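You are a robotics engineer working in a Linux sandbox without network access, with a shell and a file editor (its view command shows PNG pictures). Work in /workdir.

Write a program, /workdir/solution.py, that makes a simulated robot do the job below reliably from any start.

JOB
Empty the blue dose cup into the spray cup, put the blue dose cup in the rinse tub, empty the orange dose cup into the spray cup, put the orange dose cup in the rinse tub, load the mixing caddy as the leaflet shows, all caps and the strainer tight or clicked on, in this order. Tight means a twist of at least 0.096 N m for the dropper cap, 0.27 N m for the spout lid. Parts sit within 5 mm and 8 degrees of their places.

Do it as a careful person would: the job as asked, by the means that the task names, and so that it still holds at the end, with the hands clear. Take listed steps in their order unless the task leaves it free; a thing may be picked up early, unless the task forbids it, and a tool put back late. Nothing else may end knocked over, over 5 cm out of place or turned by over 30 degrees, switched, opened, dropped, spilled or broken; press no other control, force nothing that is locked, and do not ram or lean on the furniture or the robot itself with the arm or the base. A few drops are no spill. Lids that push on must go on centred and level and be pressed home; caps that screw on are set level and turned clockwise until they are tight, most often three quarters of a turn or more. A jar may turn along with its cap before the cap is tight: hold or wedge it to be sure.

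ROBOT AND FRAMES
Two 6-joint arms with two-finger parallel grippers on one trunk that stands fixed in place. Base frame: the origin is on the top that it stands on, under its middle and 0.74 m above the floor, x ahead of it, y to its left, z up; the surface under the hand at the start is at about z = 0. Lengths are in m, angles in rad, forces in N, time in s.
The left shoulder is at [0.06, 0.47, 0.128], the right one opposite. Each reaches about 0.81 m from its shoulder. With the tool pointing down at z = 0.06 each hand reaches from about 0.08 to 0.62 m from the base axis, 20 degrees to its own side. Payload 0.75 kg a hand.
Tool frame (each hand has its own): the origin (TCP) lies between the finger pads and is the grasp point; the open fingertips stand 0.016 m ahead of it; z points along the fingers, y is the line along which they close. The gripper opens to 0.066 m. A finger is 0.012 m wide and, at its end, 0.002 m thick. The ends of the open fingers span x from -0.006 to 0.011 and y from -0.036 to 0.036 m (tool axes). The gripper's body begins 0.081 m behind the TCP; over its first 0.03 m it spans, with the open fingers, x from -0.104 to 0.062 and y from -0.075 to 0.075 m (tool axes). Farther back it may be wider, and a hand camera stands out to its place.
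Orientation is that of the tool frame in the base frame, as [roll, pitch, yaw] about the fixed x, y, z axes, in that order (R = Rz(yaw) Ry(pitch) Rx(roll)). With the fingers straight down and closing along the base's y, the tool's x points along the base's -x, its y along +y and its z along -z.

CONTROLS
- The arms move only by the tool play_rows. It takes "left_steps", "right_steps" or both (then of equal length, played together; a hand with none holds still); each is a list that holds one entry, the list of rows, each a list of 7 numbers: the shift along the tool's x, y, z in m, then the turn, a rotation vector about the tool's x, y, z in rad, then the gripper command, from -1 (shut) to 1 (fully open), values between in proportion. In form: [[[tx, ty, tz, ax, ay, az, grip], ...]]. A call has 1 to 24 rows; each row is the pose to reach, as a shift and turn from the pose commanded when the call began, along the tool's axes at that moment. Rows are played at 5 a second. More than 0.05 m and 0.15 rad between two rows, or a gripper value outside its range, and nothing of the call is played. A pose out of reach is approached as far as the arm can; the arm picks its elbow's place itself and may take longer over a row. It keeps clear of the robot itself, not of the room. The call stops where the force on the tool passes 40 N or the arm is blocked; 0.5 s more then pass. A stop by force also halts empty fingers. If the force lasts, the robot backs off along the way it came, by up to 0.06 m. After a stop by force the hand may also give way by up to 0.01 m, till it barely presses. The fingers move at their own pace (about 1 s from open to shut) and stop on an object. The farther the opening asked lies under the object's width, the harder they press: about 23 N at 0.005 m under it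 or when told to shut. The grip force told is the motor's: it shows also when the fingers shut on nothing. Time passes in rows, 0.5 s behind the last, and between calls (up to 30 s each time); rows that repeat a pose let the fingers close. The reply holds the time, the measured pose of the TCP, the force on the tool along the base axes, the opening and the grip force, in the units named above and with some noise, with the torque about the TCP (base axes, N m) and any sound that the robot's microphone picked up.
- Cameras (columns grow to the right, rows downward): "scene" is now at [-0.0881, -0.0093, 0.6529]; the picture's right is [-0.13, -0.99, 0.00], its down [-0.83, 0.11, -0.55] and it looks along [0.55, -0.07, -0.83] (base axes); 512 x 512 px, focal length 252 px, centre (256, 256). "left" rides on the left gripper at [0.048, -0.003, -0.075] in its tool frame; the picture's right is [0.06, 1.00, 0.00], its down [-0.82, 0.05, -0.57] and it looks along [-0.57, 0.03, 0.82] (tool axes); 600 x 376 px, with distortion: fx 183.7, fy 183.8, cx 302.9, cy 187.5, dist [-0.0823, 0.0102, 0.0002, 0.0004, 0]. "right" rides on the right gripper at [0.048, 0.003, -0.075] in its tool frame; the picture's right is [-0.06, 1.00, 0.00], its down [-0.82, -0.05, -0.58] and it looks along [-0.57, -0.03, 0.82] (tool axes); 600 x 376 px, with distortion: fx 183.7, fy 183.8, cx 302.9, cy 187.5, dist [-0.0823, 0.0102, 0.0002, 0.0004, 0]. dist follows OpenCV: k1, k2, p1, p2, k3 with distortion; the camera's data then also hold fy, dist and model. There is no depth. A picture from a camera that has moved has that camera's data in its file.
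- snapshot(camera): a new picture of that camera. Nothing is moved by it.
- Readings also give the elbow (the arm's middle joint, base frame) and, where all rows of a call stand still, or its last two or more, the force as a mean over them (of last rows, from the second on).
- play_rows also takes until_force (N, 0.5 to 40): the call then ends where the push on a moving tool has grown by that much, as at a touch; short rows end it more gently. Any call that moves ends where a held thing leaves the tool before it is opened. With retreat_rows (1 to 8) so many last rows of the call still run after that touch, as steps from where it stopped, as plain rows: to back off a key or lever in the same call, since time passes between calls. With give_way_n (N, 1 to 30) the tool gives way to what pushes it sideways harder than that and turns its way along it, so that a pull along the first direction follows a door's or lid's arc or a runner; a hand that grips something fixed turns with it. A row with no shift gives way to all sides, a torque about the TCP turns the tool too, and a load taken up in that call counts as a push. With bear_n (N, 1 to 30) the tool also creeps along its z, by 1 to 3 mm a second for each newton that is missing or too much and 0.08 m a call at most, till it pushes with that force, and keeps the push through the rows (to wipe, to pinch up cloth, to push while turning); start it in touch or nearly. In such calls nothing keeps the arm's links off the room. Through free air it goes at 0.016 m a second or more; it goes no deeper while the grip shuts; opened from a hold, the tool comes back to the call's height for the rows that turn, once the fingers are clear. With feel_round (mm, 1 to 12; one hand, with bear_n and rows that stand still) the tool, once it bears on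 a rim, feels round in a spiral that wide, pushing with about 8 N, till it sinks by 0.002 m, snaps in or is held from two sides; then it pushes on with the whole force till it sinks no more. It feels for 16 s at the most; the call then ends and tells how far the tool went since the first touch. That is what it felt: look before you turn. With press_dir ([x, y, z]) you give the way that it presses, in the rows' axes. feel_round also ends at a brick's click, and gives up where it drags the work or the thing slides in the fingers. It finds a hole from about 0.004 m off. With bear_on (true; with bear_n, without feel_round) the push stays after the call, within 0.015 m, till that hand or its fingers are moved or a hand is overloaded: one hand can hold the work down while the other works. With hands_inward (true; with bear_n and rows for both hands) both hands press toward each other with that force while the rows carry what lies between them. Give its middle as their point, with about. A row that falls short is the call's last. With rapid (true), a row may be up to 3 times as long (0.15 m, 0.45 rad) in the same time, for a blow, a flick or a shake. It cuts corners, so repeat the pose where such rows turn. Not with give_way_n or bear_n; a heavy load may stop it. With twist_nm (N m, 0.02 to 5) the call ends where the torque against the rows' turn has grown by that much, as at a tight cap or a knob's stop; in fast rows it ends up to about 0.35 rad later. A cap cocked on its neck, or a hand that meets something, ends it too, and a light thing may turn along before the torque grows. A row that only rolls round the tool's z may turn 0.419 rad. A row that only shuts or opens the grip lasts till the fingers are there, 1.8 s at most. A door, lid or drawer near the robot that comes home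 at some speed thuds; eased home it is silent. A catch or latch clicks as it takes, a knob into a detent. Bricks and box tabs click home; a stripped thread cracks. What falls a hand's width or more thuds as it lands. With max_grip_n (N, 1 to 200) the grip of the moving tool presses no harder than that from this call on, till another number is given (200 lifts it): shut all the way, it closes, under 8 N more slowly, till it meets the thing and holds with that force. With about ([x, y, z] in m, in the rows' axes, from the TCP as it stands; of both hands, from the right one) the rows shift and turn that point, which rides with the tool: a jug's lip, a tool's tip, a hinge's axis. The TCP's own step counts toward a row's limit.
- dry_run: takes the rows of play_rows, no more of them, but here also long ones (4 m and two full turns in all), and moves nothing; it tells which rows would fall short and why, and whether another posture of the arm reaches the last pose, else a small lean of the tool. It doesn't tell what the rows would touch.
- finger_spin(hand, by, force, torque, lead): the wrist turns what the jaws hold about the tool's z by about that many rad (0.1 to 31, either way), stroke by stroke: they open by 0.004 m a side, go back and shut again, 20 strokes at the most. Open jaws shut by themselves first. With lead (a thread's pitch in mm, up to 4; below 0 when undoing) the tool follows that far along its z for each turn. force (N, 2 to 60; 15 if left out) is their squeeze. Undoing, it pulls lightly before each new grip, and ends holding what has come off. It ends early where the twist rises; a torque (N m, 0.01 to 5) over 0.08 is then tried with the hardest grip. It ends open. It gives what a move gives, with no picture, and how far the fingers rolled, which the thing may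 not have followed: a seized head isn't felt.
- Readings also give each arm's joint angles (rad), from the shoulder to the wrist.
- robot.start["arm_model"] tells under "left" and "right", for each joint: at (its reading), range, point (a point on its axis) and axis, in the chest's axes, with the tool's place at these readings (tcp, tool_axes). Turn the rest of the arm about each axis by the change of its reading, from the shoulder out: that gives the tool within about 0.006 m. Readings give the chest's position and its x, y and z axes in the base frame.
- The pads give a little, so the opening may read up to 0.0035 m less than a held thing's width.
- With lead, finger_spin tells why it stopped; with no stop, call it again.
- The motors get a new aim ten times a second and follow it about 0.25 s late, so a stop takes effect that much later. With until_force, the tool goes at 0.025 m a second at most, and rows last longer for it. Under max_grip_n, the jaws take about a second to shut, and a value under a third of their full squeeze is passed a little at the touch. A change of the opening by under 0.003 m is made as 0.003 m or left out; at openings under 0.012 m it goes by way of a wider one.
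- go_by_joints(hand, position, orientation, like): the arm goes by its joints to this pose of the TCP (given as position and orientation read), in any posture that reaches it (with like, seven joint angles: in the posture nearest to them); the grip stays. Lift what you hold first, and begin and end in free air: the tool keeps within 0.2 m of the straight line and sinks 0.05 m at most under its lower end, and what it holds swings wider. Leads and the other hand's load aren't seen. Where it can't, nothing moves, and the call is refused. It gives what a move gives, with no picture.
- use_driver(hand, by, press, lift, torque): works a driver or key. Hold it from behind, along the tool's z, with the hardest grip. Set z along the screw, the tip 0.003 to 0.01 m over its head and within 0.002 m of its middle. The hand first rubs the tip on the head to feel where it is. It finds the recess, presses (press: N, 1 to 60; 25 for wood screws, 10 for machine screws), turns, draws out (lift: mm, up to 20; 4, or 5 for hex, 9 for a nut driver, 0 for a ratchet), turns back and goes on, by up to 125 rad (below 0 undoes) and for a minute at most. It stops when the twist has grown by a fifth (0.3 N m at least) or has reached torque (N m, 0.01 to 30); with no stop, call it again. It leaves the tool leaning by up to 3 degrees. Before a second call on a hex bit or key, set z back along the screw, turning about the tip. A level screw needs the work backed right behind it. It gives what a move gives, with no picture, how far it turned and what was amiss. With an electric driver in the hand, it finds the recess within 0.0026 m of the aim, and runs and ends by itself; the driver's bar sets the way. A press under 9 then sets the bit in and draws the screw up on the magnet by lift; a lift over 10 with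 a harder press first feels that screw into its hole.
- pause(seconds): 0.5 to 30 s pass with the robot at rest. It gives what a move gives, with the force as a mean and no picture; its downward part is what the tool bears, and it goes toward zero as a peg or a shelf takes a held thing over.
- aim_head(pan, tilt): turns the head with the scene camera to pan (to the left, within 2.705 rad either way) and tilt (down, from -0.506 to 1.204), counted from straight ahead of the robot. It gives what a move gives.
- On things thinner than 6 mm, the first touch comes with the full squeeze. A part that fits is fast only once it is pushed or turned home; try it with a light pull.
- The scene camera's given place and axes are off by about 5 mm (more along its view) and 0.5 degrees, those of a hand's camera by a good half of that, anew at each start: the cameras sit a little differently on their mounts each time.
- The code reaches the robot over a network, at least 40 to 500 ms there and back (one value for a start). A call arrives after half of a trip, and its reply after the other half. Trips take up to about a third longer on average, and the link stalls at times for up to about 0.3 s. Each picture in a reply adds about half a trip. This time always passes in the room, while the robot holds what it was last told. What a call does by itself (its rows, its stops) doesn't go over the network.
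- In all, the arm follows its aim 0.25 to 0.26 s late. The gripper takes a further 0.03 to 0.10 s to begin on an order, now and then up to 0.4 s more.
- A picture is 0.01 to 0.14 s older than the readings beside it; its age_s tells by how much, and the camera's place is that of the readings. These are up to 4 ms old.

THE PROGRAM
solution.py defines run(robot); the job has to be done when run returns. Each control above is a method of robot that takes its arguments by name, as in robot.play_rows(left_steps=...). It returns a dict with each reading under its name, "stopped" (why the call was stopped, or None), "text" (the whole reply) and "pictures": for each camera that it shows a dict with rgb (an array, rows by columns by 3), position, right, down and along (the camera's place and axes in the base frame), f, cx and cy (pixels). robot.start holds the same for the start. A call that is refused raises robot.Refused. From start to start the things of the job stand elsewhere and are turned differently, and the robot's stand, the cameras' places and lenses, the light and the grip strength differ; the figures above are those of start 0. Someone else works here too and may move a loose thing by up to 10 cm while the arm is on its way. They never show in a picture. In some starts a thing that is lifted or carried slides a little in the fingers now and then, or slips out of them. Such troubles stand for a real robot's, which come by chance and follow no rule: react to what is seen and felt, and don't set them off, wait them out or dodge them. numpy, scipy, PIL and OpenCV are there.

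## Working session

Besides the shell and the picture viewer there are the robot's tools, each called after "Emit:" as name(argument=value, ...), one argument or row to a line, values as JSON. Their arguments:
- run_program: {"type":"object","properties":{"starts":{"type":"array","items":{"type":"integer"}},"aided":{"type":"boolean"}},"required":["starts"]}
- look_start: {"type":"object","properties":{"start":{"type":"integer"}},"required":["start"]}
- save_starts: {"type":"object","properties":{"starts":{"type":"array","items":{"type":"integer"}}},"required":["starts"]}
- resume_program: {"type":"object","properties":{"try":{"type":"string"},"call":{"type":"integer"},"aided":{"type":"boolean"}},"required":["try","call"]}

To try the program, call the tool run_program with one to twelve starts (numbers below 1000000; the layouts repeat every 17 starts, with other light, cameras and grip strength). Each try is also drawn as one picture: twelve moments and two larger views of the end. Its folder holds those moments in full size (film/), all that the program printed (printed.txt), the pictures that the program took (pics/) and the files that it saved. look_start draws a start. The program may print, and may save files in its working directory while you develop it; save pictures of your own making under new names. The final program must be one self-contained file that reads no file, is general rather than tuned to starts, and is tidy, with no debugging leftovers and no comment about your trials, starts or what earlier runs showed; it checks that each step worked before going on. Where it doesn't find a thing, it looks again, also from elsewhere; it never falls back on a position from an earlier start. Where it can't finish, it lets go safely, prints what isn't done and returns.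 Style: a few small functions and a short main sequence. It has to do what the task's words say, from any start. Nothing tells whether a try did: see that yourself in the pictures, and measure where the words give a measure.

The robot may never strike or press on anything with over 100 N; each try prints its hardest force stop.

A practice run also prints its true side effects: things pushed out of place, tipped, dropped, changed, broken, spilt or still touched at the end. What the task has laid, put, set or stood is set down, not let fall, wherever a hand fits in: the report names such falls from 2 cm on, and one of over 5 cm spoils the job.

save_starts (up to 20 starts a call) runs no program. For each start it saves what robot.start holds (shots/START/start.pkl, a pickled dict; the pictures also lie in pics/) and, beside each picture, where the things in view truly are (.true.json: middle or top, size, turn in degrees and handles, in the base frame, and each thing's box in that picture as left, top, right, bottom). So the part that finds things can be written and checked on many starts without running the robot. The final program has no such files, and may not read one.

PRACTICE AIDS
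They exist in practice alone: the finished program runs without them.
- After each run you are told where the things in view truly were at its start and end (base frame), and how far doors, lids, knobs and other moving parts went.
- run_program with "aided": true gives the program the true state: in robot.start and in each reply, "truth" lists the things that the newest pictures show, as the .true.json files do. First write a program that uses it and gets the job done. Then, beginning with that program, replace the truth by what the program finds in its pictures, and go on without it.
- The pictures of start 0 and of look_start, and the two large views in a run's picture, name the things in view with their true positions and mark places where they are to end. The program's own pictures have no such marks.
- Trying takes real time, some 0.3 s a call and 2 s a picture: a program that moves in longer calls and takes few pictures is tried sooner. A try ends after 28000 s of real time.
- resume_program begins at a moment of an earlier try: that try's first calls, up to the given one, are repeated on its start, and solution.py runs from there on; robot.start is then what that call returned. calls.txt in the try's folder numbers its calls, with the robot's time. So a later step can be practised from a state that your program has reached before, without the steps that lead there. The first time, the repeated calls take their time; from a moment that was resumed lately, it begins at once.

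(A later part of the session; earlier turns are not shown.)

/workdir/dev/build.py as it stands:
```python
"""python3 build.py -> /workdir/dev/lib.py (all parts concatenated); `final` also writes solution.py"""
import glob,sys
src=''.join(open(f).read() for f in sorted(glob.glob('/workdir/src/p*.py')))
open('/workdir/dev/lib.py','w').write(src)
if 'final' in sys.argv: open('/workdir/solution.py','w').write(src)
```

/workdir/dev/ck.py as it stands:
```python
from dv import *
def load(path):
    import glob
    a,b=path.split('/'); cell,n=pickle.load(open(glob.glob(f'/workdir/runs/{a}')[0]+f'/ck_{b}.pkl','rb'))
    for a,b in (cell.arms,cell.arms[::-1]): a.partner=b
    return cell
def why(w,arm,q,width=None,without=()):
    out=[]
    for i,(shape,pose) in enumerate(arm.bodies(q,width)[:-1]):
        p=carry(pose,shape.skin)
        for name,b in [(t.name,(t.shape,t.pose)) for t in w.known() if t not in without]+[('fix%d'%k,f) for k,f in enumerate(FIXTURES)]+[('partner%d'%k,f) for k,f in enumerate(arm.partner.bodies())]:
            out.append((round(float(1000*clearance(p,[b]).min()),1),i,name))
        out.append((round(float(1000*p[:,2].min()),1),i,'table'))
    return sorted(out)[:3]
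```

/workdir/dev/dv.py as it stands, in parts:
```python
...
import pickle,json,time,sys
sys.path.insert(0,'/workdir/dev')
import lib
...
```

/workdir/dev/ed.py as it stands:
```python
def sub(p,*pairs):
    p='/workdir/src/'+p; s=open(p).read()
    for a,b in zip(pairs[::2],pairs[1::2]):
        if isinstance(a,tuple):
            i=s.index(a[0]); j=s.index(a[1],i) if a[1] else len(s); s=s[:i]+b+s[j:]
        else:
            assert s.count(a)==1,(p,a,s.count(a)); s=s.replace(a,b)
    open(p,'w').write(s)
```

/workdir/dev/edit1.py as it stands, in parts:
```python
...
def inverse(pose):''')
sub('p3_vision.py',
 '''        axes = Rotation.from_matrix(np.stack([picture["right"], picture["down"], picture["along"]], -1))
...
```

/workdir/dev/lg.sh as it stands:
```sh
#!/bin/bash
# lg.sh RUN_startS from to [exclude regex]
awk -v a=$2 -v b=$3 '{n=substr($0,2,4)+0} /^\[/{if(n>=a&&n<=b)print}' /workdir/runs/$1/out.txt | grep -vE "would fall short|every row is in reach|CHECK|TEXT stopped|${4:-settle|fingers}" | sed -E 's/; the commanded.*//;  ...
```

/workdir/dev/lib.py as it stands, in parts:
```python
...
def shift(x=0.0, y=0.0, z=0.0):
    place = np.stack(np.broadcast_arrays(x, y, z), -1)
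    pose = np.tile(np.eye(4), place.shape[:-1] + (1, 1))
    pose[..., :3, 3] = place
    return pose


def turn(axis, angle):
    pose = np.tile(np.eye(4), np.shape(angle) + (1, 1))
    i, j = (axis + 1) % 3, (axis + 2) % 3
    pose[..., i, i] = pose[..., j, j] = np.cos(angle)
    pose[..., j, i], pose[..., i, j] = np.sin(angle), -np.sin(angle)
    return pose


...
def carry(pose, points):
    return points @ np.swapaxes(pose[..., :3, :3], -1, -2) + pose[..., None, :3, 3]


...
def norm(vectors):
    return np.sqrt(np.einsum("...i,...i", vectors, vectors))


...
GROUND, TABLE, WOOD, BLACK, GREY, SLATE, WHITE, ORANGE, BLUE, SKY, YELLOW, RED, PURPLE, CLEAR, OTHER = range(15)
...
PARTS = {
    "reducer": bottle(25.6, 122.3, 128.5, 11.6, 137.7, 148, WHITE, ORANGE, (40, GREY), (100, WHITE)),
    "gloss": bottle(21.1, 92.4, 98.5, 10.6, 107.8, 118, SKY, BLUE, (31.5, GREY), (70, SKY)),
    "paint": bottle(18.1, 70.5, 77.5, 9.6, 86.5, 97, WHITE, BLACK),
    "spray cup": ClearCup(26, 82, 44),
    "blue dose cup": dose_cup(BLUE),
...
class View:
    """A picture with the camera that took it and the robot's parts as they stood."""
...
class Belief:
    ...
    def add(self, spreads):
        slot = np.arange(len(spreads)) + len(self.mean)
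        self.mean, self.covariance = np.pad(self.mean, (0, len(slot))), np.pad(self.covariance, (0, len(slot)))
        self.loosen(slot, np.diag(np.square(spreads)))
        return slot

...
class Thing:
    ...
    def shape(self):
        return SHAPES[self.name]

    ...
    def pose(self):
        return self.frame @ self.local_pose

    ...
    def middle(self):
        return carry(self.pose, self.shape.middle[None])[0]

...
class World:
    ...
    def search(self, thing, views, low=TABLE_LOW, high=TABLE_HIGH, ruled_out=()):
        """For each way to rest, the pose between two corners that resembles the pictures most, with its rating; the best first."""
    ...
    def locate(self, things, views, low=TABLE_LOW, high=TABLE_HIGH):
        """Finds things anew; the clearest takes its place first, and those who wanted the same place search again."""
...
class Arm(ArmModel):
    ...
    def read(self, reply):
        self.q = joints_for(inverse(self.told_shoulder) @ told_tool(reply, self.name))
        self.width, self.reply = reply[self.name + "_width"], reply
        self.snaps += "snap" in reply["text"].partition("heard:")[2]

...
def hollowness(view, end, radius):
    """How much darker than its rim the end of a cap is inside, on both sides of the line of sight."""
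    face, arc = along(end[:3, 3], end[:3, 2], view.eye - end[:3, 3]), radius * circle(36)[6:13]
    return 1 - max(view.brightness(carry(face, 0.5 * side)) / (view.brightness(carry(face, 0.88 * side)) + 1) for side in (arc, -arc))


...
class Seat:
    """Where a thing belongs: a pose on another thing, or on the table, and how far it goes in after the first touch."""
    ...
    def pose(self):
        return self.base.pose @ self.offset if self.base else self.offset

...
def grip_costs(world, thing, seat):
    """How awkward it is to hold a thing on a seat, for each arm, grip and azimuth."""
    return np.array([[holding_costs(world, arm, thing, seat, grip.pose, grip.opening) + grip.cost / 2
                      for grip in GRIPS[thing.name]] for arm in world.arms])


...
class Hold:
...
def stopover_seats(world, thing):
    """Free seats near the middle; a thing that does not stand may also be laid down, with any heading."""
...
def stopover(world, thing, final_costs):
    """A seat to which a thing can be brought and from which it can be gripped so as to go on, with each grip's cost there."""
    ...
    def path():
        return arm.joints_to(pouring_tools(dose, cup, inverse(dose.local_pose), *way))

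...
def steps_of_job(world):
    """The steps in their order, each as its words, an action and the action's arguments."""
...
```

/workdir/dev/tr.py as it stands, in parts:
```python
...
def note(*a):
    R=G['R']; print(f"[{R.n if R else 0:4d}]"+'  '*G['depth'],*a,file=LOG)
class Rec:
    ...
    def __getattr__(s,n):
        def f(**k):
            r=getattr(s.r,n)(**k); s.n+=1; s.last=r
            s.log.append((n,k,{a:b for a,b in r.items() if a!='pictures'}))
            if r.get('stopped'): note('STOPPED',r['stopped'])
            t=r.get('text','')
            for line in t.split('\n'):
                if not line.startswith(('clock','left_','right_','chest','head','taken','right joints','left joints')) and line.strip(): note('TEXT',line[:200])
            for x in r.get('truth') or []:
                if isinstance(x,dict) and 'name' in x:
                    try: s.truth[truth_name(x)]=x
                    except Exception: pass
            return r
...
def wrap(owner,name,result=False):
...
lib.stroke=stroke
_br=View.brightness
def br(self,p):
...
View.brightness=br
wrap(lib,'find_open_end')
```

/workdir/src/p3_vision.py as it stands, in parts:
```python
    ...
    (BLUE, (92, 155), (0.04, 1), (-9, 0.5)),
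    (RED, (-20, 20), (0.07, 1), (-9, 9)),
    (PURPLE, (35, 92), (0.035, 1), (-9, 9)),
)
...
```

View /tmp/a.png

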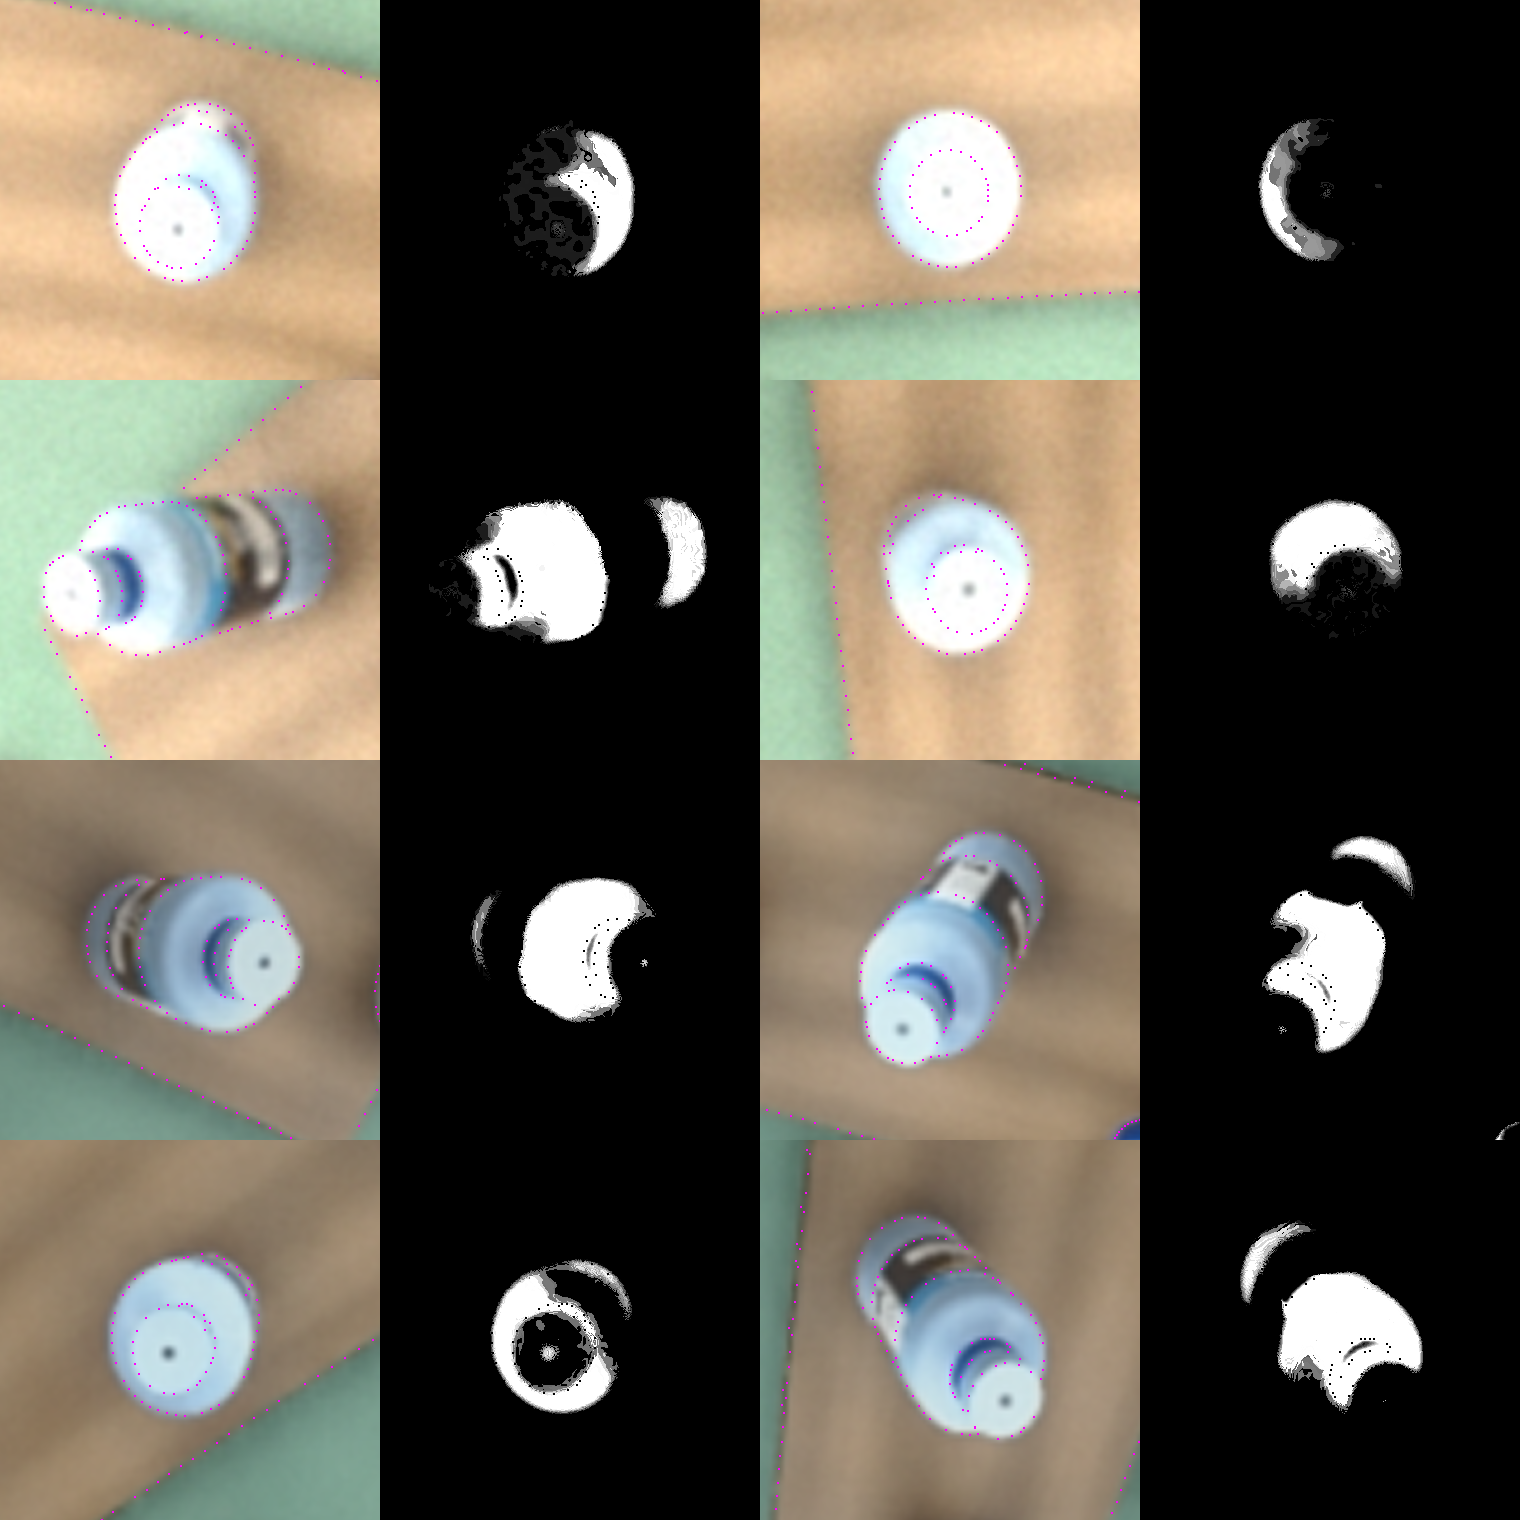

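```bash
cd /workdir/dev; export OMP_NUM_THREADS=1; python3 - <<'E'
from ed import sub
sub('p3_vision.py','''    (RED, (-20, 20), (0.07, 1), (-9, 9)),
''','''    (SKY, (-360, 360), (-1, 0.045), (0.1, 9)),
    (RED, (-20, 20), (0.07, 1), (-9, 9)),
''')
E
python3 build.py; cat > /tmp/z.py <<'E'
import sys; sys.path.insert(0,'/workdir/dev')
from dv import *
import glob
for f in sorted(glob.glob('/workdir/runs/0[34]*/views/*.pkl')):
    import os
    if os.path.getsize(f)<15e6 or int(f.split('/')[-1].split('_')[0])>200: continue
    try: c,t,views=pickle.load(open(f,'rb'))
    except Exception as e: print(f,e); continue
    if len(views)<12: continue
    key=f.split('/')[3]
    if key in globals().setdefault('seen',set()): continue
    seen.add(key)
    w=c.world; old={n:(w[n].middle if w[n].known else None) for n in PARTS}
    for n in PARTS: w[n].known=False
    t0=time.time(); fi={n:w.search(w[n],views) for n in PARTS}
    w.locate([w[n] for n in PARTS],views)
    print(key,'%.0fs'%(time.time()-t0),' '.join(f"{n.replace(' ','_')[:8]}:{(fi[n][0][1] if fi[n] else 0):.2f}"+('' if old[n] is not None and w[n].known and norm(old[n]-w[n].middle)<.01 else f'<{w[n].middle.round(3) if w[n].known else None}>') for n in PARTS))
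E
python3 /tmp/z.py
```

```text
037_start8 34s reducer:0.56 gloss:0.54 paint:0.67 spray_cu:0.81 blue_dos:0.86 orange_d:0.81 spout_li:0.42 orange_c:0.59<[ 0.505 -0.36   0.009]> blue_cap:0.82 black_ca:0.59 dust_cap:0.92 strainer:0.78
041_start20 37s reducer:0.55 gloss:0.54 paint:0.58 spray_cu:0.54<[0.412 0.28  0.033]> blue_dos:0.90 orange_d:0.88 spout_li:0.50 orange_c:0.68 blue_cap:0.81 black_ca:0.55 dust_cap:0.88<[0.147 0.088 0.014]> strainer:0.72
041_start32 34s reducer:0.59 gloss:0.60 paint:0.68 spray_cu:0.69 blue_dos:0.77 orange_d:0.83 spout_li:0.52 orange_c:0.80 blue_cap:0.90 black_ca:0.76 dust_cap:0.88 strainer:0.74
041_start34 48s reducer:0.54 gloss:0.55 paint:0.71 spray_cu:0.64 blue_dos:0.90 orange_d:0.83 spout_li:0.45 orange_c:0.60<[ 0.516 -0.433  0.009]> blue_cap:0.88 black_ca:0.61 dust_cap:0.66 strainer:0.80
041_start42 47s reducer:0.53 gloss:0.53<[ 0.285 -0.377  0.067]> paint:0.64 spray_cu:0.76 blue_dos:0.81 orange_d:0.78 spout_li:0.40 orange_c:0.59 blue_cap:0.84 black_ca:0.58 dust_cap:0.90 strainer:0.68
```

```bash
cd /workdir/dev; ls ../runs/041_start20/views; W=140 ./lg.sh 041_start20 44 330 "settle|fingers|brightness|inspect |-> [01]\.|look " | grep -E "dust|spray|STEP|FOUND" | head -50
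```

```text
115_spray cup.pkl
119_spray cup.pkl
123_spray cup.pkl
169_spray cup.pkl
174_spray cup.pkl
199_dust cap.pkl
[ 85] find dust cap
[ 89] INSPECTED dust cap 0.90 agree 0.90 rate 0.95 [-1. -4.2 0.2]
[ 89] find_open_end dust cap
[ 99] find spray cup
[ 104] reconsidered spray cup [0.417 0.321 0.027] 80 -> [0.41 0.288 0.002] 18
[ 104] INSPECTED spray cup 0.51 agree 0.51 rate 0.68 [-6.4 -0.5 5.9]
[ 115] reconsidered spray cup [0.41 0.29 0.003] 18 -> [0.419 0.296 0.006] 13
[ 119] reconsidered spray cup [0.419 0.296 0.006] 14 -> [0.41 0.289 0.006] 18
[ 119] INSPECTED spray cup 0.68 agree 0.68 rate 0.75 [-4.6 -2.1 1.9]
[ 119] reconsidered spray cup [0.41 0.289 0.006] 18 -> [0.5 0.118 0.028] 92
[ 123] INSPECTED spray cup 0.20 agree 0.20 rate 0.47 [-92.3 141.5 20.5]
[ 123] reconsidered spray cup [0.5 0.118 0.028] 92 -> [ 0.43 0.305 -0. ] 14
[ 127] INSPECTED spray cup 0.67 agree 0.67 rate 0.82 [-4.1 -2.3 0.6]
[ 169] reconsidered spray cup [0.41 0.29 0.008] 19 -> [ 0.497 -0.036 0.025] 89
[ 174] INSPECTED spray cup 0.51 agree 0.51 rate 0.00 [-98.5 374.4 21.3]
[ 174] reconsidered spray cup [ 0.505 -0.033 0.026] 90 -> [0.421 0.317 0.028] 84
[ 180] reconsidered spray cup [0.421 0.317 0.028] 84 -> [0.41 0.29 0.007] 19
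[ 180] INSPECTED spray cup 0.80 agree 0.80 rate 0.79 [-4.1 -3. 0.8]
[ 180] FOUND caddy:[ 0.295 -0.055 0.016],0 cup_boa:[0.3 0.207 0.004],0 bot_boa:[ 0.289 -0.289 0.004],0 rin_tub:[0.237 0.396 0.011],0 leafl:[
[ 180] STEP 0 empty the blue dose cup real 670
[ 180] find dust cap
[ 187] INSPECTED dust cap 0.00 agree 0.00 rate -0.43 [ 37.8 -85.1 0.2]
[ 199] reconsidered dust cap [ 0.109 0.17 -0. ] 0 -> [0.151 0.101 0.014] 92
[ 204] reconsidered dust cap [0.151 0.101 0.013] 92 -> [ 0.148 0.088 -0. ] 0
[ 204] INSPECTED dust cap 0.89 agree 0.89 rate 0.95 [-1.5 -3.5 -0.1]
[ 204] find_open_end dust cap
[ 207] make_room spray cup function
[ 219] pour blue dose cup spray cup
[ 233] STEP 1 put the blue dose cup in the rinse tub real 830
[ 249] STEP 2 empty the orange dose cup real 867
[ 249] make_room spray cup function
[ 260] pour orange dose cup spray cup
[ 273] STEP 3 put the orange dose cup in the rinse tub real 950
[ 283] STEP 4 put the reducer in the caddy real 975
[ 318] STEP 5 put the gloss in the caddy real 1024
```

```bash
cd /workdir/dev; export OMP_NUM_THREADS=1; python3 - <<'E'
s=open('tr.py').read()
i=s.index('_br=View.brightness'); j=s.index("wrap(lib,'find_open_end')")
s=s[:i]+'''_ho=lib.hollowness
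def ho(*a):
    r=_ho(*a); note('hollowness %.2f'%r); return r
lib.hollowness=ho
'''+s[j:]
s=s.replace("'taken','right joints'","'taken','stops so far','right joints'")
open('tr.py','w').write(s)
E
cat > /tmp/z.py <<'E'
import sys; sys.path.insert(0,'/workdir/dev')
from ck import *
c=load('041_start40/4'); w=c.world
for n in('reducer','paint','strainer','dust cap'):
    t0=time.time(); S=stopover_seats(w,w[n]); print(n,len(S),[tuple(carry(s.pose,w[n].shape.middle[None])[0][:2].round(2)) for s in S[6:]][:3],time.time()-t0)
seat=Seat(w['caddy'],shift(*HOLES['reducer'][:2],.008),.024)
t0=time.time(); s,_=stopover(w,w['reducer'],grip_costs(w,w['reducer'],seat).min(-1)); print(s.pose,time.time()-t0)
c=load('041_start22/0'); w=c.world; cap=w['dust cap']
print([hollowness(c.view,cap.pose@e,cap.shape.radius) for e in (np.eye(4),shift(z=cap.shape.height)@turn(X,np.pi))])
print([s[0] for s in steps_of_job(w)])
E
python3 /tmp/z.py
```

```text
reducer 18 [(np.float64(0.19), np.float64(-0.1)), (np.float64(0.19), np.float64(-0.1)), (np.float64(0.19), np.float64(-0.16))] 0.016344070434570312
paint 18 [(np.float64(0.19), np.float64(-0.1)), (np.float64(0.19), np.float64(-0.1)), (np.float64(0.19), np.float64(-0.1))] 0.014137983322143555
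strainer 12 [(np.float64(0.33), np.float64(0.14)), (np.float64(0.33), np.float64(0.14)), (np.float64(0.29), np.float64(0.2))] 0.012998342514038086
dust cap 6 [] 0.012635946273803711
[[-0.      1.     -0.      0.19  ]
 [-0.     -0.     -1.     -0.026 ]
 [-1.      0.      0.      0.0256]
 [ 0.      0.      0.      1.    ]] 12.728328704833984
[np.float64(0.1071428571428571), np.float64(-0.10948905109489049)]
['empty the blue dose cup', 'put the blue dose cup in the rinse tub', 'empty the orange dose cup', 'put the orange dose cup in the rinse tub', 'put the reducer in the caddy', 'put the gloss in the caddy', 'put the paint in the caddy', 'screw the orange cap on the reducer', 'keep the reducer in the caddy', 'screw the blue cap on the gloss', 'keep the gloss in the caddy', 'screw the black cap on the paint', 'keep the paint in the caddy', 'put the spray cup in the caddy', 'screw the spout lid on the spray cup', 'keep the spray cup in the caddy', 'click the strainer in', 'click the dust cap on', 'keep the reducer in the caddy', 'keep the gloss in the caddy', 'keep the paint in the caddy', 'keep the spray cup in the caddy', 'keep the blue dose cup in the rinse tub', 'keep the orange dose cup in the rinse tub']
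```

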